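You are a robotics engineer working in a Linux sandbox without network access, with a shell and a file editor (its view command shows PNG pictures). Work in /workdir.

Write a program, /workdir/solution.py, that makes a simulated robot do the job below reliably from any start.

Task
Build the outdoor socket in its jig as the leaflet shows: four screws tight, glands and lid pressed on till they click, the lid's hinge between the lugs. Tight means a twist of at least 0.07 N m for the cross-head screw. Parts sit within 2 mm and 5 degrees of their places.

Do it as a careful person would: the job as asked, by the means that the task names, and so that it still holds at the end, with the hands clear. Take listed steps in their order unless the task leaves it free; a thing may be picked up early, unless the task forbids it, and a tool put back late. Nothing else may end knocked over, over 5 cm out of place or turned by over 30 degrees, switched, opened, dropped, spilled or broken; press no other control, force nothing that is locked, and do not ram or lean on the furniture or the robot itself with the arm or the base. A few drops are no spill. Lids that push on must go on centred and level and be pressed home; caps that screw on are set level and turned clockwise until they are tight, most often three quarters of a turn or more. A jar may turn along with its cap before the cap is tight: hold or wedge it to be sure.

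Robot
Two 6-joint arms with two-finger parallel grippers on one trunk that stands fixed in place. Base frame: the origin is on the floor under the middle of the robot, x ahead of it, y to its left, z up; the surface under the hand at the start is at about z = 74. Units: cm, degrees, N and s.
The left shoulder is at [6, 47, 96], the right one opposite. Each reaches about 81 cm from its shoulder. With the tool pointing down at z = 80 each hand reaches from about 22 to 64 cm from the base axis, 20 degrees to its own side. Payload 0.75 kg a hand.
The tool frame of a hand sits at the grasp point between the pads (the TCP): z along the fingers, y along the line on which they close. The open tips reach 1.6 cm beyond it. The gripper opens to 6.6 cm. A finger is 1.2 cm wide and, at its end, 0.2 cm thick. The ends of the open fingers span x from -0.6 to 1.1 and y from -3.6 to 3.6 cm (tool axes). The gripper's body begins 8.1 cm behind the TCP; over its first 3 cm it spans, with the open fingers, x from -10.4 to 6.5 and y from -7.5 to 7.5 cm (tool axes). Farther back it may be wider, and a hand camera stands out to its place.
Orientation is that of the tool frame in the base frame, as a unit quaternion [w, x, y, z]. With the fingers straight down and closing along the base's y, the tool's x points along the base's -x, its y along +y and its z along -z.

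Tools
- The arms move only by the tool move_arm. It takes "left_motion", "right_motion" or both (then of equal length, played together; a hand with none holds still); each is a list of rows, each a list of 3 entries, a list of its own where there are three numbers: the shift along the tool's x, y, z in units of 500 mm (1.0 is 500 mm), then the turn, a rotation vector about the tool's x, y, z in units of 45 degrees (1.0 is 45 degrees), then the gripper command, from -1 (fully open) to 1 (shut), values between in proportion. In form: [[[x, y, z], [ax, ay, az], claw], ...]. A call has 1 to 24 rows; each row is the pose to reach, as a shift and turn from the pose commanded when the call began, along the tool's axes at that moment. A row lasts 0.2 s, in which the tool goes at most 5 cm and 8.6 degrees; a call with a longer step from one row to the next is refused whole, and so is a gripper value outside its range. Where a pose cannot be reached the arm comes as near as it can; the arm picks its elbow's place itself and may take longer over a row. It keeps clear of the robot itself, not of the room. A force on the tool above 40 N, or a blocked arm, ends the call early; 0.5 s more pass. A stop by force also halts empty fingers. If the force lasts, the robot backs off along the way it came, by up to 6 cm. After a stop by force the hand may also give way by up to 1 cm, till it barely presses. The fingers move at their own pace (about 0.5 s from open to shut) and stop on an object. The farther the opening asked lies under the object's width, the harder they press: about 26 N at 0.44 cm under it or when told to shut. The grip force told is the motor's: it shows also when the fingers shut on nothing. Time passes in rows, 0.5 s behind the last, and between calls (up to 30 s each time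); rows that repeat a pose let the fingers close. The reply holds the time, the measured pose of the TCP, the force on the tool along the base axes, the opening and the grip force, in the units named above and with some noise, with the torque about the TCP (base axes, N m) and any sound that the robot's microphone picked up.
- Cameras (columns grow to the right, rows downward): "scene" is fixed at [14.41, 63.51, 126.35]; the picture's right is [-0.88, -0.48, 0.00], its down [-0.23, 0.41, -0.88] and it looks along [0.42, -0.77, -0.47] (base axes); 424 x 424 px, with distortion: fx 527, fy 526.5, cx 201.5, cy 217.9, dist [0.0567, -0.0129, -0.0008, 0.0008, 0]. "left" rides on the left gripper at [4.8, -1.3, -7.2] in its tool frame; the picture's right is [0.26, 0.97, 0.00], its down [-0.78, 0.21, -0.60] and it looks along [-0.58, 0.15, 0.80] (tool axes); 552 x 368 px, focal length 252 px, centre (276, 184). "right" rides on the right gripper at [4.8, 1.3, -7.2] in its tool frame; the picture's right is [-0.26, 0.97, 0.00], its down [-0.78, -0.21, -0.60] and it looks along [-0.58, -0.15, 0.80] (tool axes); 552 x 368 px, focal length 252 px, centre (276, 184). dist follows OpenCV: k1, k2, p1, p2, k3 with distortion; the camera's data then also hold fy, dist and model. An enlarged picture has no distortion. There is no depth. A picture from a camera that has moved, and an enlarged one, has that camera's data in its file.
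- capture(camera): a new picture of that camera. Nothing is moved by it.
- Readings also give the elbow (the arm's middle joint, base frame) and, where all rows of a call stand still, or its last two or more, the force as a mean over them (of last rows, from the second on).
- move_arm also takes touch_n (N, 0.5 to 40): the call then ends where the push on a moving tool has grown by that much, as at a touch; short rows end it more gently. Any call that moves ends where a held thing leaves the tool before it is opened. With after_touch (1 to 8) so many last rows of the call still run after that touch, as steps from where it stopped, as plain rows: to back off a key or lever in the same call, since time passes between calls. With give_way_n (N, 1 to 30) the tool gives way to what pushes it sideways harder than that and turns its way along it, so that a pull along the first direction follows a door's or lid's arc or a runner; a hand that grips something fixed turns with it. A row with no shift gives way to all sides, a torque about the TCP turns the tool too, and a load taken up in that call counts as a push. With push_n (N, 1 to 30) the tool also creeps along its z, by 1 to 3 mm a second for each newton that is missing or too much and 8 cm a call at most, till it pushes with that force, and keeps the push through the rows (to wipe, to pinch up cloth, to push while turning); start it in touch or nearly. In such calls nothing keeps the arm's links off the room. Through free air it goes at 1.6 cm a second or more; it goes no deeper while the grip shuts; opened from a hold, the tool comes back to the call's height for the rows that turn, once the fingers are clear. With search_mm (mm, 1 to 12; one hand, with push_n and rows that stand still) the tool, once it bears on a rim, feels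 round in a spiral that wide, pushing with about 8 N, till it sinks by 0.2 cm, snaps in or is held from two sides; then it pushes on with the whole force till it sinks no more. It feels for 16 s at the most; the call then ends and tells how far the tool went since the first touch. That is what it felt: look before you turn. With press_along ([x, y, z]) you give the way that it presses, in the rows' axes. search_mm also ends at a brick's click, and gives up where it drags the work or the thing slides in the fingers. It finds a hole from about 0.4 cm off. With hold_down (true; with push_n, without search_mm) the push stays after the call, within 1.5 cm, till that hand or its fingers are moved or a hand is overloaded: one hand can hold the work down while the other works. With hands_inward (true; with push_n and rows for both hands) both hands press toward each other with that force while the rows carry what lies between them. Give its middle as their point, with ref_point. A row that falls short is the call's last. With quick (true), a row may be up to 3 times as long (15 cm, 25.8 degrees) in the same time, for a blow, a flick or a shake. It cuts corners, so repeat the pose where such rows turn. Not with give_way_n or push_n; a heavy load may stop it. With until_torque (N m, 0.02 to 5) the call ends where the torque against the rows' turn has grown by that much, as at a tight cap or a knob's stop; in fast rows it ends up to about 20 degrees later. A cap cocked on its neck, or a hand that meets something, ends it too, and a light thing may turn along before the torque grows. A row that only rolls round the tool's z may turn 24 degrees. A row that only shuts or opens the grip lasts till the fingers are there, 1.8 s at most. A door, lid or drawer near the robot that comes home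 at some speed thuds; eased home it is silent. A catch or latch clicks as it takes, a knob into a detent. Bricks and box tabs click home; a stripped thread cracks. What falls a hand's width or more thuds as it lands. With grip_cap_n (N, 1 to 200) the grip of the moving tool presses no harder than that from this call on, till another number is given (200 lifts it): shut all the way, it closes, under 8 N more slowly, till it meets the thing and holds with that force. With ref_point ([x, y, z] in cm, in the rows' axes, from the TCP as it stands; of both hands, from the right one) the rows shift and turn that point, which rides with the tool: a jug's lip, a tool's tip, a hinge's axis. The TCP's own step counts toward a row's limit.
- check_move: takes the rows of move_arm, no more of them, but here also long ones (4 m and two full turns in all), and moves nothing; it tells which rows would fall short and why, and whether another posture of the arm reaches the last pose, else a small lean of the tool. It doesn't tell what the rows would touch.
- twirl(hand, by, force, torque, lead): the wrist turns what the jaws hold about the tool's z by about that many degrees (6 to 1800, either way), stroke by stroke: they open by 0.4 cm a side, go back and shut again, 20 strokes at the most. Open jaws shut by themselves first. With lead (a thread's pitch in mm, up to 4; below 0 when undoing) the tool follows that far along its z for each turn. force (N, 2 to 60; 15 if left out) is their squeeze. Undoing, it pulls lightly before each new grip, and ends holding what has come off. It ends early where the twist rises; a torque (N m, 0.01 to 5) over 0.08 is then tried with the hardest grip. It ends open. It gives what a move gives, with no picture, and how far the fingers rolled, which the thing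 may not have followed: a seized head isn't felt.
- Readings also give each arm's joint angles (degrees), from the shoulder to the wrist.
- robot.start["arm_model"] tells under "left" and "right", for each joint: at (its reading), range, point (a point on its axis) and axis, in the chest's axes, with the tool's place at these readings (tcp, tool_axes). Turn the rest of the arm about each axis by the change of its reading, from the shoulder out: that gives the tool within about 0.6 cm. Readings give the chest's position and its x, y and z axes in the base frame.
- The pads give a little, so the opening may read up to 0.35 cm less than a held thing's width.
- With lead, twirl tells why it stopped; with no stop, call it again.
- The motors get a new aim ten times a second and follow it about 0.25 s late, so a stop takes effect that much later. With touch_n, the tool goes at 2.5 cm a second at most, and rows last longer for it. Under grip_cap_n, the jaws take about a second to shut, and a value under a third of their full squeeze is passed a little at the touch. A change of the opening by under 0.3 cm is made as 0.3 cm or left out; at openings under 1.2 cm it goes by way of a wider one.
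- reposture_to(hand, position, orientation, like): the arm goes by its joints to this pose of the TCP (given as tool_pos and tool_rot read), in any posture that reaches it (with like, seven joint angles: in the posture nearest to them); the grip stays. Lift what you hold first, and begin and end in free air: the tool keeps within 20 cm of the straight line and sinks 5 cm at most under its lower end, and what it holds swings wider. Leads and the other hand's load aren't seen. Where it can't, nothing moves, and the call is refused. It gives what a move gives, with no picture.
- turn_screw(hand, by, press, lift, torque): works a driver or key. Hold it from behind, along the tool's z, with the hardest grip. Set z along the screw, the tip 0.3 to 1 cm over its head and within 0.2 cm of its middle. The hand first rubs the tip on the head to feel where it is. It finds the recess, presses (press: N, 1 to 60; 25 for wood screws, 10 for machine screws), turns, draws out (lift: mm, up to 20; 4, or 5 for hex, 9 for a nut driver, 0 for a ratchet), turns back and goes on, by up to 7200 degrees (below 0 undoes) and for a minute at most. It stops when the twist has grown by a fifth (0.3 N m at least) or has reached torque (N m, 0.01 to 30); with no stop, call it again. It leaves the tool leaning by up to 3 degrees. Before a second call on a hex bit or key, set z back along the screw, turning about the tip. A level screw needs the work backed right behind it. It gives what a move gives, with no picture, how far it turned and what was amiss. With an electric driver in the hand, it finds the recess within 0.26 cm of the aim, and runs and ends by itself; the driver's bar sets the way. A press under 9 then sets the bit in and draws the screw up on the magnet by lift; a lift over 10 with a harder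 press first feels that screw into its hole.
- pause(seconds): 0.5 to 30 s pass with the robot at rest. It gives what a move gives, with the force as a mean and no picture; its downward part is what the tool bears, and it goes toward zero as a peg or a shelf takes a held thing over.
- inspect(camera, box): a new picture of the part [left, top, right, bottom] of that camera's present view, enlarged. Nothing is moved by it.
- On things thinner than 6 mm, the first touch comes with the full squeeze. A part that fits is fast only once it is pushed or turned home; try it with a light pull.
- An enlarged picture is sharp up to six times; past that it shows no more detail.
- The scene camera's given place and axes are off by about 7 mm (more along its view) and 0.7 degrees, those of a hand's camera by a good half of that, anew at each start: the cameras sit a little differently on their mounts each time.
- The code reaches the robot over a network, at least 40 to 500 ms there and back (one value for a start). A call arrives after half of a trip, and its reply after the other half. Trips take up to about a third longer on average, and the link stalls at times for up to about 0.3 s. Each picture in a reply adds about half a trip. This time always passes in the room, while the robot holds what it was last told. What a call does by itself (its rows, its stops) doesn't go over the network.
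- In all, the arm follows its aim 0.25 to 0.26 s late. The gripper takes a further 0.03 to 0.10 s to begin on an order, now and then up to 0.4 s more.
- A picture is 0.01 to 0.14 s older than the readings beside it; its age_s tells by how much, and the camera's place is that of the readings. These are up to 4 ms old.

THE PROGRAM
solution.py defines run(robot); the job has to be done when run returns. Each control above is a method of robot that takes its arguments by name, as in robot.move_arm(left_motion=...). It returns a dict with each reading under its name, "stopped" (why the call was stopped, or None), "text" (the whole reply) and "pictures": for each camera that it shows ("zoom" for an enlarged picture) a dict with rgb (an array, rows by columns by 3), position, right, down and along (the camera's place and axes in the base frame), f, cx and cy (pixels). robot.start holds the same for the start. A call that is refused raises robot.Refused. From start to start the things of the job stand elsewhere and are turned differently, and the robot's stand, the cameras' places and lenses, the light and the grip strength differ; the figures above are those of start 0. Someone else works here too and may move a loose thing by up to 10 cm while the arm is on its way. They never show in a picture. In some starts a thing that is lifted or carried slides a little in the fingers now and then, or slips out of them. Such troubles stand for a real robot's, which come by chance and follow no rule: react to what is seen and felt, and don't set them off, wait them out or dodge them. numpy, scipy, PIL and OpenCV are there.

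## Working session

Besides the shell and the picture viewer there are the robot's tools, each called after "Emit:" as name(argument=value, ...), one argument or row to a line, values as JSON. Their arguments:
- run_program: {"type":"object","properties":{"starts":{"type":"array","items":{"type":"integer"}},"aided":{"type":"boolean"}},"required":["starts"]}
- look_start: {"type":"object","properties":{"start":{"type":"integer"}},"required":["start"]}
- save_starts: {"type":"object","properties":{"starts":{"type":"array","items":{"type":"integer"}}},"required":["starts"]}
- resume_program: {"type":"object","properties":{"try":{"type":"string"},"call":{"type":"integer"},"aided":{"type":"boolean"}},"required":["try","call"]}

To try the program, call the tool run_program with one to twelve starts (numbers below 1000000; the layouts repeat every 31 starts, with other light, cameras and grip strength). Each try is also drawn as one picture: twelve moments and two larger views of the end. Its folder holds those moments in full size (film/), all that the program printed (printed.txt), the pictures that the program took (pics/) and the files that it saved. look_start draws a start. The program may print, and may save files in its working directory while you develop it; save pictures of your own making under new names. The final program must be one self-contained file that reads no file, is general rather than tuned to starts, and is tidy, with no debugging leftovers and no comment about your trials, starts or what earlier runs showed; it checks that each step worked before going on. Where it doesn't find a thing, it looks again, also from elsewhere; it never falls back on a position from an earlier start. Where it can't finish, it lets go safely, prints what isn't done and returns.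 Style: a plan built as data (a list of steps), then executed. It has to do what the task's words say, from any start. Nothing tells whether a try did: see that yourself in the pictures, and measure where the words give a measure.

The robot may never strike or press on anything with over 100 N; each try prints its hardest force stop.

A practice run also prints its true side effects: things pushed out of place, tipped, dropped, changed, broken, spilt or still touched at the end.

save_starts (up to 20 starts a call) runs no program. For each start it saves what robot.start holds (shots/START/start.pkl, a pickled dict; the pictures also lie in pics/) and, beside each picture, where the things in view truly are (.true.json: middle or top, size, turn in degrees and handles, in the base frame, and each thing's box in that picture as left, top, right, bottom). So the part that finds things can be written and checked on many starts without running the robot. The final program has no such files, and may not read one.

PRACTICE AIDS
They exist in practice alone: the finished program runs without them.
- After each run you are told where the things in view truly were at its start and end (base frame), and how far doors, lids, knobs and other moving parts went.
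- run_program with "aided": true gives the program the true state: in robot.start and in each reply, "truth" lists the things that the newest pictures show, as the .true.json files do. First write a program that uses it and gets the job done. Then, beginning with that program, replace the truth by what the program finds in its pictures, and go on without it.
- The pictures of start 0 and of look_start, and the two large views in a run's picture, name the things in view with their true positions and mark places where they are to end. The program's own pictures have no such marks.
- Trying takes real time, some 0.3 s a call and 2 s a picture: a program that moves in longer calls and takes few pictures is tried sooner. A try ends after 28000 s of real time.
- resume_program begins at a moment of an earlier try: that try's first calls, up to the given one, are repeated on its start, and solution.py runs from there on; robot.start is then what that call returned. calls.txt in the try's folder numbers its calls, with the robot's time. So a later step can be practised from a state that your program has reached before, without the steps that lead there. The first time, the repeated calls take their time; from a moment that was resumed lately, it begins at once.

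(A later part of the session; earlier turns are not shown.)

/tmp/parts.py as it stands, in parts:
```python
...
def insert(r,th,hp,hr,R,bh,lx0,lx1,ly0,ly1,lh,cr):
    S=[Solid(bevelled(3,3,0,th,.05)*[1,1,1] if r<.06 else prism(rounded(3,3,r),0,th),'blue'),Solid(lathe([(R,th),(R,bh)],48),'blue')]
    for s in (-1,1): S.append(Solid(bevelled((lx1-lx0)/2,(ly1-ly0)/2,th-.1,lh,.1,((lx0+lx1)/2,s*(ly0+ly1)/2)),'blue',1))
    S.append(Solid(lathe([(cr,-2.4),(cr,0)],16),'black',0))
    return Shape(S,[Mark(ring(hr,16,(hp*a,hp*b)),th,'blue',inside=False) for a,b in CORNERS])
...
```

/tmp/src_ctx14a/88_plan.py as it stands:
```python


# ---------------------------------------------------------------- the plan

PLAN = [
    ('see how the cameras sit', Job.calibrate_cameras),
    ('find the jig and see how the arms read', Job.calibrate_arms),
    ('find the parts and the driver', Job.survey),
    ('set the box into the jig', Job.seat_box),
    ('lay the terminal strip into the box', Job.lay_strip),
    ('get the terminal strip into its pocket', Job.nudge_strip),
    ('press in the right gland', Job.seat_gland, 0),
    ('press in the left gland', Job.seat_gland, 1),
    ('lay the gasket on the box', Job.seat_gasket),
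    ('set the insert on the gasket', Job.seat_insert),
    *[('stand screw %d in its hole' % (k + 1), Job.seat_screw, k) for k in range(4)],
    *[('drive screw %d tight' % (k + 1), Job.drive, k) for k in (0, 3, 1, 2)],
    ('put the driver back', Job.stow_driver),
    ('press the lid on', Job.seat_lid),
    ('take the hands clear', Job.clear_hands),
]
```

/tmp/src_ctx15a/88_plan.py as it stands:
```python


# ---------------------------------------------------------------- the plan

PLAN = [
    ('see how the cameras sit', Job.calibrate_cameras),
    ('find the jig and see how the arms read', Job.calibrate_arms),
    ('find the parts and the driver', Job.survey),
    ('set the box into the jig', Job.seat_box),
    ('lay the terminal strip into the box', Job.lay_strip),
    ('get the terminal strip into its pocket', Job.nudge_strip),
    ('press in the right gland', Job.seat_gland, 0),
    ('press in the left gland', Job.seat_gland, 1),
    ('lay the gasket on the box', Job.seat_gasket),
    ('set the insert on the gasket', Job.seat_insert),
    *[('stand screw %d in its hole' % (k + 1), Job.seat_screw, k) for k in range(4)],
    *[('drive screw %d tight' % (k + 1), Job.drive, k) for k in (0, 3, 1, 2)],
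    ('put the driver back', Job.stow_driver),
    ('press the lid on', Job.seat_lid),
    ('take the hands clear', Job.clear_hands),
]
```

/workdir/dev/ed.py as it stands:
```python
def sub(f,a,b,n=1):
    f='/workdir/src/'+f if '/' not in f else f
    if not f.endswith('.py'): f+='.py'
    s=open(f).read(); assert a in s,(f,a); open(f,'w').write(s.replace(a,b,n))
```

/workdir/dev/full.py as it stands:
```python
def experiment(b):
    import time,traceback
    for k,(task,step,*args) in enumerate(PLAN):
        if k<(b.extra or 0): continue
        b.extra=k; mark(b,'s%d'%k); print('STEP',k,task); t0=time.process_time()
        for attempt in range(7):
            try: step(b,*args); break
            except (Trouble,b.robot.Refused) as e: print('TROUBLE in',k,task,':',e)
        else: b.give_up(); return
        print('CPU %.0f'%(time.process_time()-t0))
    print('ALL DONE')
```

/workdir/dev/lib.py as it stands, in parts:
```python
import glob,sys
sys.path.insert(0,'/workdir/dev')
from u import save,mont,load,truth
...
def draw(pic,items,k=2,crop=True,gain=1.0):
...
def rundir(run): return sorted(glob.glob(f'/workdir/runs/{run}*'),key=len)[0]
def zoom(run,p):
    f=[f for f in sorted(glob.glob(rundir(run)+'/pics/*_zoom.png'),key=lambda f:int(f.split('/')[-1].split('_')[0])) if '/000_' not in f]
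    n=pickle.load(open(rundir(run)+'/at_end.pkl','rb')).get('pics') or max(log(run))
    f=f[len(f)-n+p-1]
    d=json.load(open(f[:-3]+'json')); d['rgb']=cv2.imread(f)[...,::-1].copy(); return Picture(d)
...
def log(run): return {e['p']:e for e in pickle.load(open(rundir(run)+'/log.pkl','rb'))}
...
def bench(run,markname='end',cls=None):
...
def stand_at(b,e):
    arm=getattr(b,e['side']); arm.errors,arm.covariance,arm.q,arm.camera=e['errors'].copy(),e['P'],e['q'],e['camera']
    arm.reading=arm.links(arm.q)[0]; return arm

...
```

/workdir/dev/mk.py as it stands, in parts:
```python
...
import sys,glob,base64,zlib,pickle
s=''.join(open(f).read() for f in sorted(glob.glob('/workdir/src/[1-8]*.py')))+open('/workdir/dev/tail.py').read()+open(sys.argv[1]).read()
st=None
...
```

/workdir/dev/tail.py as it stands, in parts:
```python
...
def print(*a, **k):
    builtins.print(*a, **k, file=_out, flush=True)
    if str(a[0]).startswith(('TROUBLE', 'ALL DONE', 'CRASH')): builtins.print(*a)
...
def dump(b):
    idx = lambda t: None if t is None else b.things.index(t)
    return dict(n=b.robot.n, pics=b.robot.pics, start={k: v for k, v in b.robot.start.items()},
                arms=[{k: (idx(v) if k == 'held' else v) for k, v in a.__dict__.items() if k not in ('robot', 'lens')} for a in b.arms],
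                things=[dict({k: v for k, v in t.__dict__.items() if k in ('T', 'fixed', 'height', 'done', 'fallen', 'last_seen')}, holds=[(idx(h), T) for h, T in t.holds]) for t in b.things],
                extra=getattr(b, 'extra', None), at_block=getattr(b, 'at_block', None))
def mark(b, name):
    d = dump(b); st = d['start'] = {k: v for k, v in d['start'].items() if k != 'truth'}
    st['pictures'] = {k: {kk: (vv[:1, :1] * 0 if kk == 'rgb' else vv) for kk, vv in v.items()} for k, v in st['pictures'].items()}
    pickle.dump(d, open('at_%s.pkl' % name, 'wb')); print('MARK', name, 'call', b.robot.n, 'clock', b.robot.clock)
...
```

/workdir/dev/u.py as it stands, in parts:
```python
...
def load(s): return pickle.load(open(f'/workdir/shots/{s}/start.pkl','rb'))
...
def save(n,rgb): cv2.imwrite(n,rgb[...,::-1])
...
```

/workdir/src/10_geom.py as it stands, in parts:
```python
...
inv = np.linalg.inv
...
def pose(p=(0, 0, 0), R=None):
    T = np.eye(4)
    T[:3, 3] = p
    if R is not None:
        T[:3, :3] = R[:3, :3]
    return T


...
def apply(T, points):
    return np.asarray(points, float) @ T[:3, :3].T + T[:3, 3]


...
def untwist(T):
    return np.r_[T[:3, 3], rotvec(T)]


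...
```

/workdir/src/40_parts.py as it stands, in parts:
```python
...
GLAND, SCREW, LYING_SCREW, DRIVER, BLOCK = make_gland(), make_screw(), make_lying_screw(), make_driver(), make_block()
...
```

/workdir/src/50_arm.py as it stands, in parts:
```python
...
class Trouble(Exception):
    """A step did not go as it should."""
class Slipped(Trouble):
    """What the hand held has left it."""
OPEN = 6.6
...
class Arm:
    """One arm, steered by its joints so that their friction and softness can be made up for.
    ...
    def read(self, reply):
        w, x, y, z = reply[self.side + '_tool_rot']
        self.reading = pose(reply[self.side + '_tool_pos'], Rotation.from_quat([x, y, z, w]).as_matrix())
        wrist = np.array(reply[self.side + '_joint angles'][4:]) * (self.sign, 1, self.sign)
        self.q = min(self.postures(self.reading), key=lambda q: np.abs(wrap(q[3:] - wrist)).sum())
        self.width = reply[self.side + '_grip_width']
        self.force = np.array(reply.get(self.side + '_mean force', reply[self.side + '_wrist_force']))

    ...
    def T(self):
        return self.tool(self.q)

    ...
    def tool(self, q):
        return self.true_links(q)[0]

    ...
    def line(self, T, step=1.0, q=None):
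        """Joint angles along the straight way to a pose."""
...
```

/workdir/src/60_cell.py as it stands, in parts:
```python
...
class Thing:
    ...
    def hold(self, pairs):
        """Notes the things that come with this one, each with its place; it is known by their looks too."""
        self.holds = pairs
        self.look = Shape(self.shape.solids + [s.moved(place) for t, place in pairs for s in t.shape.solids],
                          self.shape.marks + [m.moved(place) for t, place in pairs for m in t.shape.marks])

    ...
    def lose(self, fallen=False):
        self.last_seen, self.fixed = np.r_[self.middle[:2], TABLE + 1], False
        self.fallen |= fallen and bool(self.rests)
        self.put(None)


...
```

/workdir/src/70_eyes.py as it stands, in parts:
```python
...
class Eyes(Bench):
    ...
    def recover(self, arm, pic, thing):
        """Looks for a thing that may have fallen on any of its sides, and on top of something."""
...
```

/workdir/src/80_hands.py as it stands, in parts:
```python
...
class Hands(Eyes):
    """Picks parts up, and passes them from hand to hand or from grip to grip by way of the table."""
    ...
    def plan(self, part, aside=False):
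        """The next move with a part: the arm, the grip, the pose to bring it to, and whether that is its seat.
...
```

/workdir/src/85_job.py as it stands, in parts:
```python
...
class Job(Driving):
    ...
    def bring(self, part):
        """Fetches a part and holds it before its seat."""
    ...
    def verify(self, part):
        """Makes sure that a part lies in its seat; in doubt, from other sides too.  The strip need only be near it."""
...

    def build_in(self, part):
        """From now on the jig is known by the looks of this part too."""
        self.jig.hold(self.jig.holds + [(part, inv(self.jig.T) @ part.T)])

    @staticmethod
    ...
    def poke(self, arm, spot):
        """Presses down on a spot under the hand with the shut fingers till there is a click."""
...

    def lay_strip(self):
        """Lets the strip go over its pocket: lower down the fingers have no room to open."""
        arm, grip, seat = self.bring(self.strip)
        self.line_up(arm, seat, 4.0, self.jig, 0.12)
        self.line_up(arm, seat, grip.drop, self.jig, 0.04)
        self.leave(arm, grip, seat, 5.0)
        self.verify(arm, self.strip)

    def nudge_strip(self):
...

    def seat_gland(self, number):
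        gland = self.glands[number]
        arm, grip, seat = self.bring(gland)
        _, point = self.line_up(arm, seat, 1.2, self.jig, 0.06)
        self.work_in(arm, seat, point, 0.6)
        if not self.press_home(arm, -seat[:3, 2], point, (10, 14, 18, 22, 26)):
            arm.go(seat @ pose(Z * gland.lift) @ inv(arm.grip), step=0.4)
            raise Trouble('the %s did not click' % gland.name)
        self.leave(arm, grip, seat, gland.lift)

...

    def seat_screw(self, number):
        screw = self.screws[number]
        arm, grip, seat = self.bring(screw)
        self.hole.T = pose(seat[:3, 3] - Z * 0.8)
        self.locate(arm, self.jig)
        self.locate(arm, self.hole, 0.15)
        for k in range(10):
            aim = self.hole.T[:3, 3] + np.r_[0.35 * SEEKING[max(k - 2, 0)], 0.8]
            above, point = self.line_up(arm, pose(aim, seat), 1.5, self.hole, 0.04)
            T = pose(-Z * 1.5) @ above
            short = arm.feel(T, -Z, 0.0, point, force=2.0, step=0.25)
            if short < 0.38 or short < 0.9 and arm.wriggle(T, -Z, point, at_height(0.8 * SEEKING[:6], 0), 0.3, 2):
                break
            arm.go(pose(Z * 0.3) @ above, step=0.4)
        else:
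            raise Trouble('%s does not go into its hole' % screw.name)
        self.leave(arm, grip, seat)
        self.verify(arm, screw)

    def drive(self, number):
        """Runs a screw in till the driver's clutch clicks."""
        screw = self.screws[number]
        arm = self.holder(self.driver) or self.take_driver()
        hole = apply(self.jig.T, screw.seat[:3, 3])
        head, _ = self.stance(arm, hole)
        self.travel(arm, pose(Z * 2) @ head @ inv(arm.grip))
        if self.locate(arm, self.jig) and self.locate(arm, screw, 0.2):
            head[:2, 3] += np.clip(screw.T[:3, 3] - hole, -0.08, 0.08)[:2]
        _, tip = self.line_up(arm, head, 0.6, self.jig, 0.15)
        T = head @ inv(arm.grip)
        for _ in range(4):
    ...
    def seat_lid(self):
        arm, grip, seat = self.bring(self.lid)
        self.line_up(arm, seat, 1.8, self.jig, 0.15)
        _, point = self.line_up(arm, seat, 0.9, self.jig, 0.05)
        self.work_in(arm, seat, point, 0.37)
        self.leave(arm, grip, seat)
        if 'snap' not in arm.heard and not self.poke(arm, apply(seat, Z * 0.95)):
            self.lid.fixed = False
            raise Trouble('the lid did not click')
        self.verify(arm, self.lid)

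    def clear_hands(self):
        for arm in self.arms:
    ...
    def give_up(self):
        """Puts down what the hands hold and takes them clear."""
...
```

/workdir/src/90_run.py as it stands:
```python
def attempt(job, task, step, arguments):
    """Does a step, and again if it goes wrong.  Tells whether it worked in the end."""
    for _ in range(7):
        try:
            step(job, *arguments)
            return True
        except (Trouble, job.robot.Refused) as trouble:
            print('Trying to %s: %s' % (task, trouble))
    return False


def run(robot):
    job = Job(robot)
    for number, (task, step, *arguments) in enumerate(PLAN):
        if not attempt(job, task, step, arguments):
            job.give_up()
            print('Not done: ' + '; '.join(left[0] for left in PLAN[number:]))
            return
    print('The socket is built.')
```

```bash
cd /workdir; export OMP_NUM_THREADS=1 OPENBLAS_NUM_THREADS=1; cat > /tmp/e3.py <<'EOF'
import sys,re; sys.path.insert(0,'/workdir/dev')
from ed import sub
f='85_job'
sub(f,'''    def build_in(self, part):
        """From now on the jig is known by the looks of this part too."""
        self.jig.hold(self.jig.holds + [(part, inv(self.jig.T) @ part.T)])
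''','''    def fit(self, part, seat_it):
        """Brings a part to its seat, seats it in its own way and makes sure of it.  The jig is then known by the big ones too."""
        if not part.fixed:
            seat_it(*self.bring(part))
        self.verify(part)
        if part in (self.box, self.gasket, self.insert):
            self.jig.hold(self.jig.holds + [(part, inv(self.jig.T) @ part.T)])
''')
for n,p in (('seat_box','box'),('seat_gasket','gasket'),('seat_insert','insert'),('seat_lid','lid')):
    sub(f,'''    def %s(self):
        arm, grip, seat = self.bring(self.%s)
'''%(n,p),'''    def %s(self, arm, grip, seat):
'''%n)
    sub(f,'        self.verify(arm, self.%s)\n'%p,'')
    if p!='lid': sub(f,'        self.build_in(self.%s)\n'%p,'')
sub(f,'def lay_strip(self):','def lay_strip(self, arm, grip, seat):')
sub(f,'        arm, grip, seat = self.bring(self.strip)\n','')
sub(f,'        self.verify(arm, self.strip)\n','')
sub(f,'''    def seat_gland(self, number):
        gland = self.glands[number]
''','''    def press_in(self, gland):
        if gland.fixed:
            return
''')
sub(f,'''    def seat_screw(self, number):
        screw = self.screws[number]
        arm, grip, seat = self.bring(screw)
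''','''    def seat_screw(self, arm, grip, seat):
''')
sub(f,"raise Trouble('%s does not go into its hole' % screw.name)","raise Trouble('%s does not go into its hole' % arm.held.name)")
sub(f,'        self.verify(arm, screw)\n','')
sub(f,'''    def drive(self, number):
        """Runs a screw in till the driver's clutch clicks."""
        screw = self.screws[number]
''','''    def drive(self, screw):
        """Runs a screw in till the driver's clutch clicks."""
''')
sub(f,'''        if 'snap' not in arm.heard and not self.poke(arm, apply(seat, Z * 0.95)):
            self.lid.fixed = False
            raise Trouble('the lid did not click')
''','''        self.lid.fixed = False
        if 'snap' not in arm.heard and not self.poke(arm, apply(seat, Z * 0.95)):
            raise Trouble('the lid did not click')
        self.lid.fixed = True
''')
open('/workdir/src/88_plan.py','w').write('''

# ---------------------------------------------------------------- the plan

def make_plan(job):
    """The steps in the leaflet's order: what each is for, its method and that method's arguments."""
    return [
        ('see how the cameras sit', job.calibrate_cameras),
        ('find the jig and see how the arms read', job.calibrate_arms),
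        ('find the parts and the driver', job.survey),
        ('set the box into the jig', job.fit, job.box, job.seat_box),
        ('lay the terminal strip into the box', job.fit, job.strip, job.lay_strip),
        ('get the terminal strip into its pocket', job.nudge_strip),
        *[('press in the ' + gland.name, job.press_in, gland) for gland in job.glands],
        ('lay the gasket on the box', job.fit, job.gasket, job.seat_gasket),
        ('set the insert on the gasket', job.fit, job.insert, job.seat_insert),
        *[('stand %s in its hole' % screw.name, job.fit, screw, job.seat_screw) for screw in job.screws],
        *[('drive %s tight' % job.screws[k].name, job.drive, job.screws[k]) for k in (0, 3, 1, 2)],
        ('put the driver back', job.stow_driver),
        ('press the lid on', job.fit, job.lid, job.seat_lid),
        ('take the hands clear', job.clear_hands),
    ]
''')
sub('90_run','step(job, *arguments)','step(*arguments)')
sub('90_run','''    for number, (task, step, *arguments) in enumerate(PLAN):''','''    plan = make_plan(job)
    for number, (task, step, *arguments) in enumerate(plan):''')
sub('90_run','in PLAN[number:]','in plan[number:]')
for g in ('dev/full.py','dev/part.py'):
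    s=open(g).read().replace('enumerate(PLAN)','enumerate(make_plan(b))').replace('step(b,*args)','step(*args)'); open(g,'w').write(s)
sub('/workdir/dev/tail.py',"'done', 'fallen', 'last_seen')","'done', 'fallen', 'last_seen', 'askew')")
EOF
python3 /tmp/e3.py; cat dev/part.py dev/mk.py; cat > dev/stress.py <<'EOF'
# drops parts on purpose, to try the recovery
def experiment(b):
    import time,traceback,collections
    rng=np.random.default_rng(int(abs(b.robot.start['left_wrist_force'][0])*1000+b.robot.start['left_tool_pos'][0]*100+b.robot.start['right_tool_pos'][2]*1e4)+SEED)
    drops=collections.Counter(); _send=Arm.send; _pick=Hands.pick
    def pick(self,arm,part,grip):
        arm.fuse=None
        r=_pick(self,arm,part,grip)
        key=part.name.split()[-1] if 'screw' not in part.name else 'screw'
        if r and key in ODDS and drops[part.name]<MOST and rng.random()<ODDS[key]:
            arm.fuse=int(rng.integers(0,22))
        return r
    def send(self,aims,rest=1,**o):
        if self.held and self.held is not b.driver and getattr(self,'fuse',None) is not None and len(aims)>1:
            if self.fuse<len(aims):
                k,self.fuse,part,claw=self.fuse,None,self.held,self.claw; drops[part.name]+=1
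                _send(self,aims[:k+1],0)
                self.held=None; self.claw=float(np.clip(1-2*(self.width+0.7)/OPEN,-1,1))
                print('DROP',part.name,(self.T@self.grip)[:3,3])
                _send(self,aims[k:k+4],1); self.claw=claw; _send(self,[self.aim],3)
                part.T=self.T@self.grip; part.lose(True); raise Slipped('dropped '+part.name)
            self.fuse-=len(aims)
        return _send(self,aims,rest,**o)
    Arm.send=send; Hands.pick=pick
    for k,(task,step,*args) in enumerate(make_plan(b)):
        if k<(b.extra or 0) or 14<=k<=18: continue
        b.extra=k; mark(b,'s%d'%k); print('STEP',k,task); t0=time.process_time()
        for attempt in range(7):
            try: step(*args); break
            except (Trouble,b.robot.Refused) as e: print('TROUBLE in' if 'dropped' not in str(e) else 'trouble in',k,task,':',e)
        else: b.give_up(); print('TROUBLE: gave up; drops',sum(drops.values())); return
        print('CPU %.0f'%(time.process_time()-t0))
    print('ALL DONE; drops',sum(drops.values()))
EOF
cat > /tmp/t.py <<'EOF'
import sys; sys.path.insert(0,'/workdir/dev')
from lib import *
b=bench('062_start6'); L=log('062_start6'); e=L[141]; p=b.insert; p.T=e['cam']@e['T']; p.fallen=True
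for a in b.arms: a.held=None
for k in range(3):
    t=time.time(); r=b.plan(p); print(r and (r[0].side,r[1].lean,r[1].rough,r[1].width,r[2],r[3]),time.time()-t)
    if not r: break
    p.T=r[2]
run='062_start131'
b=bench(run); e=[e for e in pickle.load(open(rundir(run)+'/log.pkl','rb')) if e['p']==184][0]; arm=stand_at(b,e); arm.width=6.6; arm.held=None
p=b.screws[3]; p.T=None; p.fallen=True; p.last_seen=np.array([36,-19,75.]); b.snap=lambda *a,**k: zoom(run,184)
t=time.time(); print(b.recover(arm,zoom(run,183),p),p.T,p.middle,time.time()-t)
r=b.plan(p); print(r and (r[0].side,r[1].lean,r[1].rough,r[1].width,r[2],r[3]),time.time()-t)
pic=zoom(run,184); save('/tmp/a.png',draw(pic,[(LYING_SCREW,inv(arm.T@arm.camera)@p.T)],3))
b=bench('062_start13','s4'); a=b.right; a.q=np.array([44.718,-9.281,13.52,-3.856,82.474,-131.099]); t=time.time()
for q in a.line(pose(Z*5)@a.T,0.6): print(q,untwist(inv(a.T)@a.tool(q)))
print(time.time()-t)
EOF
python3 /tmp/t.py
```

```text
def experiment(b):
    import time
    for k,(task,step,*args) in enumerate(PLAN[:UPTO+1]):
        if k<(b.extra or 0): continue
        b.extra=k; mark(b,'s%d'%k); print('STEP',k,task); t0=time.process_time()
        for attempt in range(3):
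            try: step(*args); break
            except (Trouble,b.robot.Refused) as e: print('TROUBLE in',k,task,':',e)
        else: return
        print('CPU %.0f'%(time.process_time()-t0))
    b.extra=UPTO+1; mark(b,'s%d'%b.extra); print('ALL DONE')
# usage: mk.py experiment.py [RUN_START mark]
import sys,glob,base64,zlib,pickle
s=''.join(open(f).read() for f in sorted(glob.glob('/workdir/src/[1-8]*.py')))+open('/workdir/dev/tail.py').read()+open(sys.argv[1]).read()
st=None
if len(sys.argv)>2:
    f=sorted(glob.glob('/workdir/runs/%s*/at_%s.pkl'%(sys.argv[2],sys.argv[3])),key=len)[0]; raw=open(f,'rb').read(); st=base64.b64encode(zlib.compress(raw)).decode(); print(f,'call',pickle.loads(raw)['n'])
open('/workdir/solution.py','w').write(s+'\nSTATE=%r\n'%st)
compile(open('/workdir/solution.py').read(),'s','exec')
('right', 44, False, np.float64(5.468891077723296), array([[-0.866,  0.163, -0.473, 31.756],
       [-0.5  , -0.282,  0.819,  9.623],
       [ 0.   ,  0.946,  0.326, 76.837],
       [ 0.   ,  0.   ,  0.   ,  1.   ]]), False) 3.3976364135742188
('left', 44, False, 4.62, array([[ 1.   ,  0.   ,  0.   , 49.903],
       [ 0.   ,  1.   ,  0.   , -4.545],
       [-0.   , -0.   ,  1.   , 80.6  ],
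       [ 0.   ,  0.   ,  0.   ,  1.   ]]), True) 0.7843637466430664
('right', 15, False, 4.62, array([[ 1.   , -0.   ,  0.   , 49.903],
       [-0.   ,  1.   ,  0.   , -4.545],
       [ 0.   ,  0.   ,  1.   , 80.6  ],
       [ 0.   ,  0.   ,  0.   ,  1.   ]]), True) 0.6397209167480469Traceback (most recent call last):
  File "/tmp/t.py", line 12, in <module>
    t=time.time(); print(b.recover(arm,zoom(run,183),p),p.T,p.middle,time.time()-t)
                                                            ^^^^^^^^
  File "/workdir/src/60_cell.py", line 29, in middle
    return apply(self.T, self.shape.centre)
  File "/workdir/src/10_geom.py", line 56, in apply
    return np.asarray(points, float) @ T[:3, :3].T + T[:3, 3]
                                       ~^^^^^^^^
TypeError: 'NoneType' object is not subscriptable
```

View /tmp/a.png

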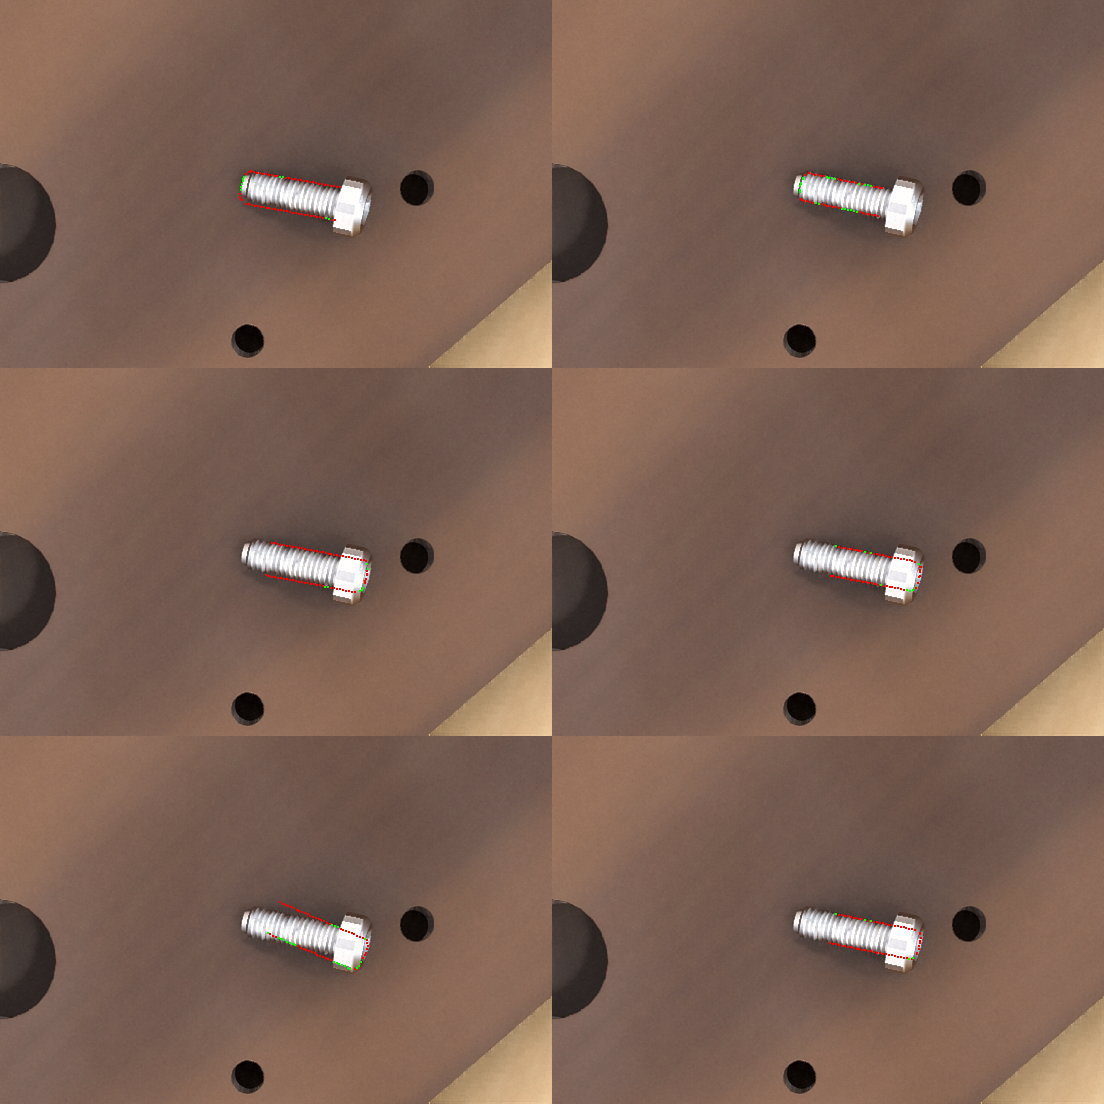

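```bash
cd /workdir; wc -l src/*; cat src/10_geom.py src/20_shape.py src/30_vision.py
```

```text
    97 src/10_geom.py
   144 src/20_shape.py
   228 src/30_vision.py
   139 src/40_parts.py
   346 src/50_arm.py
   349 src/60_cell.py
   308 src/70_eyes.py
   207 src/80_hands.py
   129 src/83_driver.py
   354 src/85_job.py
    22 src/88_plan.py
    22 src/90_run.py
  2345 total
"""Builds the outdoor socket in its jig.

Lengths are in cm and angles in degrees.  Poses are 4x4 matrices.  Every part has a
frame that is parallel to the jig's once the part is in place: x toward the lugs,
y along the glands, z up.
"""
import contextlib
import copy
import functools
import itertools
import math

import cv2
import numpy as np
from scipy.optimize import least_squares
from scipy.spatial import ConvexHull, cKDTree
from scipy.spatial.transform import Rotation

inv = np.linalg.inv
norm = np.linalg.norm
X, Y, Z = np.eye(3)
TABLE = 74.0
BACK = 70.5          # the hands keep before this line, behind which the leaflet stands
TRUNK = (18.5, 83.5)  # how far the robot's own body comes forward, and up
CORNERS = [(-1, -1), (-1, 1), (1, 1), (1, -1)]


# ---------------------------------------------------------------- geometry

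def rot(vector):
    """Rotation matrix of a rotation vector."""
    return cv2.Rodrigues(np.radians(np.asarray(vector, float)))[0]


def rotvec(R):
    return np.degrees(Rotation.from_matrix(R[:3, :3]).as_rotvec())


def pose(p=(0, 0, 0), R=None):
    T = np.eye(4)
    T[:3, 3] = p
    if R is not None:
        T[:3, :3] = R[:3, :3]
    return T


def turned(vector):
    return pose(R=rot(vector))


def flat(x, y, z, yaw=0.0):
    return pose((x, y, z), rot(Z * yaw))


def apply(T, points):
    return np.asarray(points, float) @ T[:3, :3].T + T[:3, 3]


def unit(v):
    return v / np.maximum(norm(v, axis=-1, keepdims=True), 1e-12)


def wrap(angle, period=360.0):
    return (angle + period / 2) % period - period / 2


def yaw_of(T):
    return np.degrees(np.arctan2(T[1, 0] - T[0, 1], T[0, 0] + T[1, 1]))


def angle_between(a, b):
    return np.degrees(np.arctan2(norm(np.cross(a, b)), a @ b))


def swing(a, b):
    """The smallest rotation that takes direction a to direction b."""
    return rot(unit(np.cross(a, b)) * angle_between(a, b))


def levelled(T, up=Z):
    """The pose T tipped about its origin till its own direction `up` is the vertical."""
    return pose(T[:3, 3], swing(T[:3, :3] @ up, Z) @ T[:3, :3])


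def twist(d):
    """Pose of a six-vector: shift, then rotation vector."""
    return pose(d[:3], rot(d[3:]))


def untwist(T):
    return np.r_[T[:3, 3], rotvec(T)]


def pointing(yaw, lean):
    """Tool axes with the fingers down, leaning by `lean` toward the heading `yaw`."""
    return rot(Z * yaw) @ rot(-Y * lean) @ np.diag([-1.0, 1.0, -1.0])


# ---------------------------------------------------------------- shapes

# Where two materials meet, the one that comes first here tells the edge's look:
# weights of log red, green and blue that give a higher sum on its side.
LOOKS = {
    'blue': (-0.7, 0.0, 0.7), 'red': (0.7, -0.7, 0.0), 'yellow': (0.3, 0.3, -0.6), 'brass': (0.7, 0.0, -0.7),
    'hole': (0.0, -0.3, -0.7), 'black': (-0.6, -0.4, 0.0), 'white': (-0.5, 0.0, 1.2),
    'bright': (0.0, 0.3, 0.7), 'slate': (-0.9, -0.2, 0.2), 'steel': (-0.7, 0.0, 1.1),
    'brown': (1.0, -3.0, 1.8), 'wood': (0.0, 0.0, 0.0), 'plain': (0.0, 0.0, 0.0),
}
MATERIAL = {name: i for i, name in enumerate(LOOKS)}
LOOK = np.array(list(LOOKS.values()), np.float32)


def ring(radius, n=32, at=(0, 0), phase=0.0):
    a = np.radians(phase + np.arange(n) * 360 / n)
    return np.c_[np.cos(a), np.sin(a)] * radius + at


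def rounded(hx, hy, r=0.0, at=(0, 0), n=5):
    """Outline of a rectangle with round corners, anticlockwise."""
    out = []
    for k, (sx, sy) in enumerate([(1, 1), (-1, 1), (-1, -1), (1, -1)]):
        a = np.radians(90 * k + np.linspace(0, 90, n if r else 1))
        out.append(np.c_[sx * (hx - r) + r * np.cos(a), sy * (hy - r) + r * np.sin(a)])
    return np.vstack(out) + at


def at_height(outline, z):
    return np.c_[outline, np.full(len(outline), z)]


def prism(outline, z0, z1):
    return np.vstack([at_height(outline, z0), at_height(outline, z1)])


def lathe(profile, n=32, at=(0, 0)):
    return np.vstack([at_height(ring(r, n, at), z) for r, z in profile])


def bevelled(hx, hy, z0, z1, r, at=(0, 0)):
    """A block with all of its edges rounded."""
    out = []
    for a in np.radians([0, 30, 60, 85]):
        cut, rise = r * (1 - np.cos(a)), r * (1 - np.sin(a))
        out.append(prism(rounded(hx - cut, hy - cut, r - cut, at, 4), z0 + rise, z1 - rise))
    return np.vstack(out)


class Solid:
    """A convex piece of a shape.  `show`: 0 only hides, 1 gives its outline, 2 creases too."""

    def __init__(self, points, material, show=2):
        hull = ConvexHull(points)
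        self.points = hull.points[hull.vertices]
        self.material, self.show = MATERIAL[material], show
        eq = hull.equations
        self.planes = eq[np.unique(eq.round(5), axis=0, return_index=True)[1]]
        face, k = np.nonzero(hull.neighbors > np.arange(len(eq))[:, None])
        other = hull.neighbors[face, k]
        bend = np.sum(eq[face, :3] * eq[other, :3], 1)
        keep = bend < 0.99999
        face, k, other = face[keep], k[keep], other[keep]
        self.a = hull.points[hull.simplices[face, (k + 1) % 3]]
        self.b = hull.points[hull.simplices[face, (k + 2) % 3]]
        self.faces = eq[face], eq[other]
        self.sharp = bend[keep] < 0.6

    def moved(self, T):
        return Solid(apply(T, self.points), list(LOOKS)[self.material], self.show)

    def edges(self, eye):
        """Ends of the edges that may show, a direction across each, and its being a crease."""
        one, two = (f[:, :3] @ eye + f[:, 3] > 0 for f in self.faces)
        crease = one & two & self.sharp & (self.show > 1)
        keep = ((one != two) | crease) & (self.show > 0)
        out = np.where(crease[:, None], self.faces[0][:, :3] - self.faces[1][:, :3],
                       self.faces[0][:, :3] + self.faces[1][:, :3])
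        return self.a[keep], self.b[keep], out[keep], crease[keep]


class Mark:
    """A closed outline on a face.  With a depth it is a hole that one sees through."""

    def __init__(self, outline, z, material, frame=None, depth=0.0, inside=True):
        frame = np.eye(4) if frame is None else frame
        self.a = apply(frame, at_height(outline, z))
        self.b = np.roll(self.a, -1, 0)
        self.up = frame[:3, 2]
        self.out = unit(np.cross(self.b - self.a, self.up))
        self.material, self.depth, self.inside = MATERIAL[material], depth, inside

    def moved(self, T):
        mark, R = copy.copy(self), T[:3, :3].T
        mark.a, mark.b, mark.up, mark.out = apply(T, self.a), apply(T, self.b), self.up @ R, self.out @ R
        return mark

    def edges(self, eye):
        """Ends of the edges, the direction away from the material, and how far each is sunk."""
        sight = unit(eye - self.a)
        rise = sight @ self.up
        far_wall = (np.sum(sight * self.out, 1) < 0) * self.depth
        keep = rise > 0.3
        if self.depth:
            centre = self.a.mean(0)
            shift = (sight / np.maximum(rise, 0.1)[:, None] - self.up) * self.depth
            moved = self.a + np.where(far_wall[:, None] > 0, shift, -shift)
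            keep &= norm(moved - centre, axis=1) < norm(self.a - centre, axis=1)
        out = self.out if self.inside else -self.out
        return self.a[keep], self.b[keep], out[keep], far_wall[keep]


class Shape:
    """Convex solids and marks in one frame."""

    def __init__(self, solids, marks=()):
        self.solids, self.marks = list(solids), list(marks)
        self.points = np.vstack([s.points for s in self.solids])
        self.low, self.high = self.points.min(0), self.points.max(0)
        self.centre = (self.low + self.high) / 2
        self.planes = np.vstack([s.planes for s in self.solids]).astype(np.float32)
        self.first = np.cumsum([0] + [len(s.planes) for s in self.solids])[:-1]
        self.materials = np.array([s.material for s in self.solids])
        for s in self.solids:
            for one, two in (s.faces, s.faces[::-1]):
                s.sharp &= self.distance((s.a + s.b) / 2 + 0.03 * one[:, :3] - 0.02 * two[:, :3]) > 0

    def cast(self, eye, rays):
        """For each ray eye + t * ray: the first t at which it hits, and the material there."""
        height = self.planes[:, :3] @ eye.astype(np.float32) + self.planes[:, 3]
        rate = self.planes[:, :3] @ rays.T.astype(np.float32)
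        rate[rate == 0] = 1e-9
        t = -height[:, None] / rate
        enter = np.maximum.reduceat(np.where(rate < 0, t, -np.inf), self.first)
        leave = np.minimum.reduceat(np.where(rate > 0, t, np.inf), self.first)
        enter[(enter >= leave) | (enter < 0)] = np.inf
        return enter.min(0), self.materials[enter.argmin(0)]

    def distance(self, points):
        """How far outside the points are (a lower bound near corners; below 0 inside)."""
        height = self.planes[:, :3] @ points.T.astype(np.float32) + self.planes[:, 3:]
        return np.maximum.reduceat(height, self.first).min(0)


# ---------------------------------------------------------------- vision

class Picture:
    """One picture, with the camera's pose as the robot reads it."""

    def __init__(self, data):
        self.rgb = data['rgb']
        self.f, self.centre = float(data['f']), np.array([data['cx'], data['cy']], float) - 0.5
        axes = np.c_[data['right'], data['down'], data['along']]
        self.T = pose(data['position'], Rotation.from_matrix(axes).as_matrix())
        self.size = np.array(self.rgb.shape[1::-1])
        self.smooth = cv2.GaussianBlur(self.rgb.astype(np.float32), (0, 0), 0.8)

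    def pixels(self, points):
        """Pixels of points that are given in the camera's frame."""
        return points[..., :2] / np.maximum(points[..., 2:], 0.1) * self.f + self.centre

    def rays(self, pixels):
        d = (np.asarray(pixels, float) - self.centre) / self.f
        return np.concatenate([d, np.ones_like(d[..., :1])], -1)

    def holds(self, pixels, margin=3):
        return np.all((pixels >= margin) & (pixels < self.size - 1 - margin), -1)

    def off_bench(self, pixels):
        """Which pixels show the room behind the bench, or its wood at so flat an angle that it glares."""
        d = unit(self.rays(pixels)) @ self.T[:3, :3].T
        far = self.T[0, 3] + d[:, 0] * (self.T[2, 3] - TABLE) / np.maximum(-d[:, 2], 0.01)
        return (d[:, 2] > -0.25) | (far > BACK)

    def colours(self, pixels):
        pixels = pixels.astype(np.float32)
        return cv2.remap(self.smooth, pixels[..., 0], pixels[..., 1], cv2.INTER_LINEAR,
                         borderMode=cv2.BORDER_REPLICATE)


def cast(scene, rays):
    """Depth, material and number of the shape that each ray of the camera meets."""
    depth = np.full(len(rays), np.inf)
    material = np.full(len(rays), MATERIAL['wood'])
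    owner = np.full(len(rays), -1)
    for i, (shape, T) in enumerate(scene):
        back = inv(T)
        d, m = shape.cast(back[:3, 3], rays @ back[:3, :3].T)
        near = d < depth
        depth[near], material[near], owner[near] = d[near], m[near], i
    return depth, material, owner


def along_edges(pic, T, a, b, spacing):
    """Evenly spaced points on the segments a-b, and the segment that each lies on."""
    length = norm(pic.pixels(apply(T, a)) - pic.pixels(apply(T, b)), axis=1)
    length = np.minimum(length, 1500) * (np.minimum(apply(T, a)[:, 2], apply(T, b)[:, 2]) > 1)
    ends = np.cumsum(length)
    s = np.arange(spacing / 2, ends[-1] if len(ends) else 0, spacing)
    i = np.searchsorted(ends, s)
    return b[i] + (a[i] - b[i]) * ((ends[i] - s) / length[i])[:, None], i


class Outline:
    """The edges that a shape at pose T (camera frame) shows among other shapes."""

    def __init__(self, pic, shape, T, others=(), spacing=4.0):
        eye = inv(T)[:3, 3]
        rows = [np.zeros((0, 14))]
        for piece in shape.solids + shape.marks:
            a, b, out, extra = piece.edges(eye)
            if len(a):
                sunk = extra[:, None] * piece.up if isinstance(piece, Mark) else np.zeros_like(a)
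                kind = np.full(len(a), 2) if isinstance(piece, Mark) else extra
                rows.append(np.c_[a, b, out, sunk, kind, np.full(len(a), piece.material)])
        rows = np.vstack(rows)
        top, i = along_edges(pic, T, rows[:, 0:3], rows[:, 3:6], spacing)
        seen = pic.holds(pic.pixels(apply(T, top)))
        top, rows = top[seen], rows[i[seen]]
        self.P, self.D = top - rows[:, 9:12], unit(rows[:, 3:6] - rows[:, 0:3])
        kind, material = rows[:, 12].astype(int), rows[:, 13].astype(int)
        u, n = self.project(pic, T)
        outward = pic.pixels(apply(T, self.P + 0.01 * rows[:, 6:9])) - u
        self.D[np.sum(outward * n, 1) < 0] *= -1
        n = self.project(pic, T)[1]
        C = apply(T, top)
        u, z, count = pic.pixels(C), C[:, 2], len(C)
        scene = [(shape, T)] + list(others)
        depth, met, owner = cast(scene, pic.rays(np.vstack([u - 1.2 * n, u + 1.2 * n])))
        d_in, d_out, m_in, m_out = depth[:count], depth[count:], met[:count], met[count:]
        slack = 0.03 + 5 * z / pic.f
        grazed = (owner[:count] == 0) & (kind == 0) & (m_in == material)
        free = np.minimum(d_in + 3 * grazed, d_out) > z - slack
        own = (d_in < z + 6 * slack) & (owner[:count] == 0)
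        m_in = np.where(kind == 2, material, m_in)
        differs = (m_in != m_out) | (kind == 2)
        mine = (m_in <= m_out) | (kind == 2)
        known = differs & ~(np.isinf(d_out) & pic.off_bench(u) & (kind != 2))
        self.look = np.where(mine[:, None], LOOK[m_in], -LOOK[m_out]) * known[:, None]
        keep = free & ((kind == 2) | own & (differs | (kind == 1) | (d_out > z + 0.25 + slack)))
        dark = (MATERIAL['black'], MATERIAL['slate'])
        keep &= ~(np.isin(m_in, dark) & np.isin(m_out, dark) & (kind != 2))
        keep &= ~((kind == 1) & (m_in != material))
        if others:
            wide = cast(others, pic.rays(np.vstack([u - 5 * n, u + 5 * n])))[0].reshape(2, -1)
            keep &= wide.min(0) > z - 0.6
        self.P, self.D, self.look = self.P[keep], self.D[keep], self.look[keep]
        self.signed = self.look.any(1)

    def project(self, pic, T):
        """Pixels of the points, and the edges' outward normals there."""
        u = pic.pixels(apply(T, self.P))
        t = unit(pic.pixels(apply(T, self.P + 0.01 * self.D)) - u)
        return u, np.c_[t[:, 1], -t[:, 0]]

    def slopes(self, pic, T, pivot):
        """How far each point moves along its normal per cm and per degree about the pivot."""
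        u, n = self.project(pic, T)
        C = apply(T, self.P)
        g = np.c_[n, -np.sum(n * C[:, :2], 1) / C[:, 2]] * (pic.f / C[:, 2:])
        g = g @ T[:3, :3]
        return np.c_[g, np.radians(np.cross(self.P - pivot, g))]

    def search(self, pic, T, reach):
        """Edges of the picture across each point: their offsets and how well they suit."""
        u, n = self.project(pic, T)
        s = np.arange(-reach - 3, reach + 4)
        t = np.c_[-n[:, 1], n[:, 0]]
        line = u[:, None] + s[:, None] * n[:, None]
        c = sum(pic.colours(line + k * t[:, None]) for k in (-1.5, 0, 1.5)) / 3
        step = np.log(c[:, :-4] + 10) - np.log(c[:, 4:] + 10)
        slope = c[:, 1:-3] - c[:, 3:-1]
        plain = np.where(self.signed[:, None], 0.25, 0.6) * norm(step, axis=2) / 1.7
        suits = np.einsum('nsk,nk->ns', step, self.look)
        suits = np.where(self.signed[:, None], np.maximum(suits, plain * 0.6), plain)
        g = norm(slope, axis=2)
        left, mid, right = g[:, :-2], g[:, 1:-1], g[:, 2:]
        peak = (mid >= left) & (mid > right)
        offset = s[3:-3] + np.where(peak, 0.5 * (left - right) / np.minimum(left - 2 * mid + right, -1e-6), 0)
        suits = suits[:, 1:-1] ** 2
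        return u, n, offset, peak * suits / (suits + 0.15 ** 2) * pic.holds(line[:, 3:-3], 1)


class Fit:
    """A pose in the camera's frame, with the share of the outline that the picture bears out."""

    def __init__(self, T, score=0.0, count=0, info=None, evidence=-np.inf):
        self.T, self.score, self.count, self.shown, self.evidence = T, score, count, 1.0, evidence
        self.info = np.zeros((6, 6)) if info is None else info


def spread(across, along, tilt, yaw, up=Z):
    """Prior weights for a pose that is known to so many cm and degrees across and along its own direction `up`."""
    axis = np.outer(up, up)
    return (np.kron(np.diag([across ** -2.0, tilt ** -2.0]), np.eye(3) - axis) +
            np.kron(np.diag([along ** -2.0, yaw ** -2.0]), axis))


def blur(covariance):
    """By how many cm a pose with that covariance is uncertain."""
    return math.sqrt(np.linalg.eigvalsh(covariance[:3, :3])[-1])


def refine(pic, shape, T, others=(), prior=None, mean=None, widths=(5, 2.5, 1.2, 0.8), spacing=4.0):
    """Moves a pose till the shape's outline lies on the picture's edges."""
    prior = spread(1, 1, 5, 8) if prior is None else prior
    mean = T if mean is None else mean
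    fit = Fit(T)
    haze = np.hypot(0.4, 0.008 * pic.f / max(apply(T, shape.centre)[2], 3))
    for width in widths:
        outline = Outline(pic, shape, T, others, spacing)
        if len(outline.P) < 8:
            return Fit(T)
        trust = 60 / (60 + len(outline.P) * spacing / 4) / (haze + 0.3 * width) ** 2
        for _ in range(2):
            _, _, offset, weight = outline.search(pic, T, int(2.5 * width + 2))
            J = outline.slopes(pic, T, np.zeros(3))
            away, d = untwist(inv(mean) @ T), np.zeros(6)
            for _ in range(6):
                near = weight * np.exp(-0.5 * ((offset - (J @ d)[:, None]) / width) ** 2)
                total = near.sum(1)
                w = trust * total / (total + 0.25)
                aim = np.sum(near * offset, 1) / np.maximum(total, 1e-9)
                info = (J.T * w) @ J
                d = np.linalg.solve(info + prior, (J.T * w) @ aim - prior @ away)
            T = T @ twist(d)
        share, borne = np.where(outline.signed, 1.0, 0.3), np.minimum(near.max(1) * 1.3, 1)
        fit = Fit(T, float(borne @ share / share.sum()), len(J), info, np.sum(borne - 0.35))
    return fit


def sweep(pic, shape, guesses, reach, others=(), grain=2.0, keep=1):
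    """Slides each guessed pose across the picture, shrunk by `grain`, by up to `reach` pixels.

    Gives the best ones, each as it looks there and as it was turned in the guess.
    """
    small = cv2.resize(pic.smooth, None, fx=1 / grain, fy=1 / grain, interpolation=cv2.INTER_AREA)
    small = cv2.GaussianBlur(np.log(small + 10), (0, 0), 0.8)
    gx, gy = (cv2.Sobel(small, cv2.CV_32F, *d) / 3 for d in ((1, 0), (0, 1)))
    k = int(np.ceil(reach / grain))
    maps, found = {}, []

    def response(look, sector):
        if (look, sector) not in maps:
            a = sector * np.pi / 8
            g = -(gx * np.cos(a) + gy * np.sin(a)), gx * np.sin(a) - gy * np.cos(a)
            across, along = (v @ np.float32(look) if any(look) else norm(v, axis=2) * 0.35 for v in g)
            v = np.maximum(across - 0.8 * np.abs(along), 0) ** 2
            maps[look, sector] = np.pad(v / (v + 0.12 ** 2), k + 1)
        return maps[look, sector]

    for T in guesses:
        outline = Outline(pic, shape, T, others, 3.0 * grain)
        if len(outline.P) < 8:
            continue
        u, n = outline.project(pic, T)
        u = np.clip((u + 0.5) / grain, 0, np.array(small.shape[1::-1]) - 1).astype(int) + 1
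        sectors = np.round(np.arctan2(n[:, 1], n[:, 0]) * 8 / np.pi).astype(int) % 16
        share = np.where(outline.signed, 1.0, 0.3)
        total = np.zeros((2 * k + 1, 2 * k + 1), np.float32)
        for (i, j), look, sector, w in zip(u, outline.look.tolist(), sectors, share):
            total += w * response(tuple(look), sector)[j:j + 2 * k + 1, i:i + 2 * k + 1]
        centre = apply(T, shape.centre)
        for _ in range(math.ceil(keep / len(guesses))):
            j, i = np.unravel_index(total.argmax(), total.shape)
            ray = pic.rays(pic.pixels(centre) + np.array([i - k, j - k]) * grain)
            slid = pose(R=swing(centre, ray)) @ T
            found.append((total[j, i] / (share.sum() + 5), slid, pose(slid[:3, 3], T)))
            total[max(j - 5, 0):j + 6, max(i - 5, 0):i + 6] = 0
    return [f[1:] for f in sorted(found, key=lambda f: -f[0])[:keep]]
```

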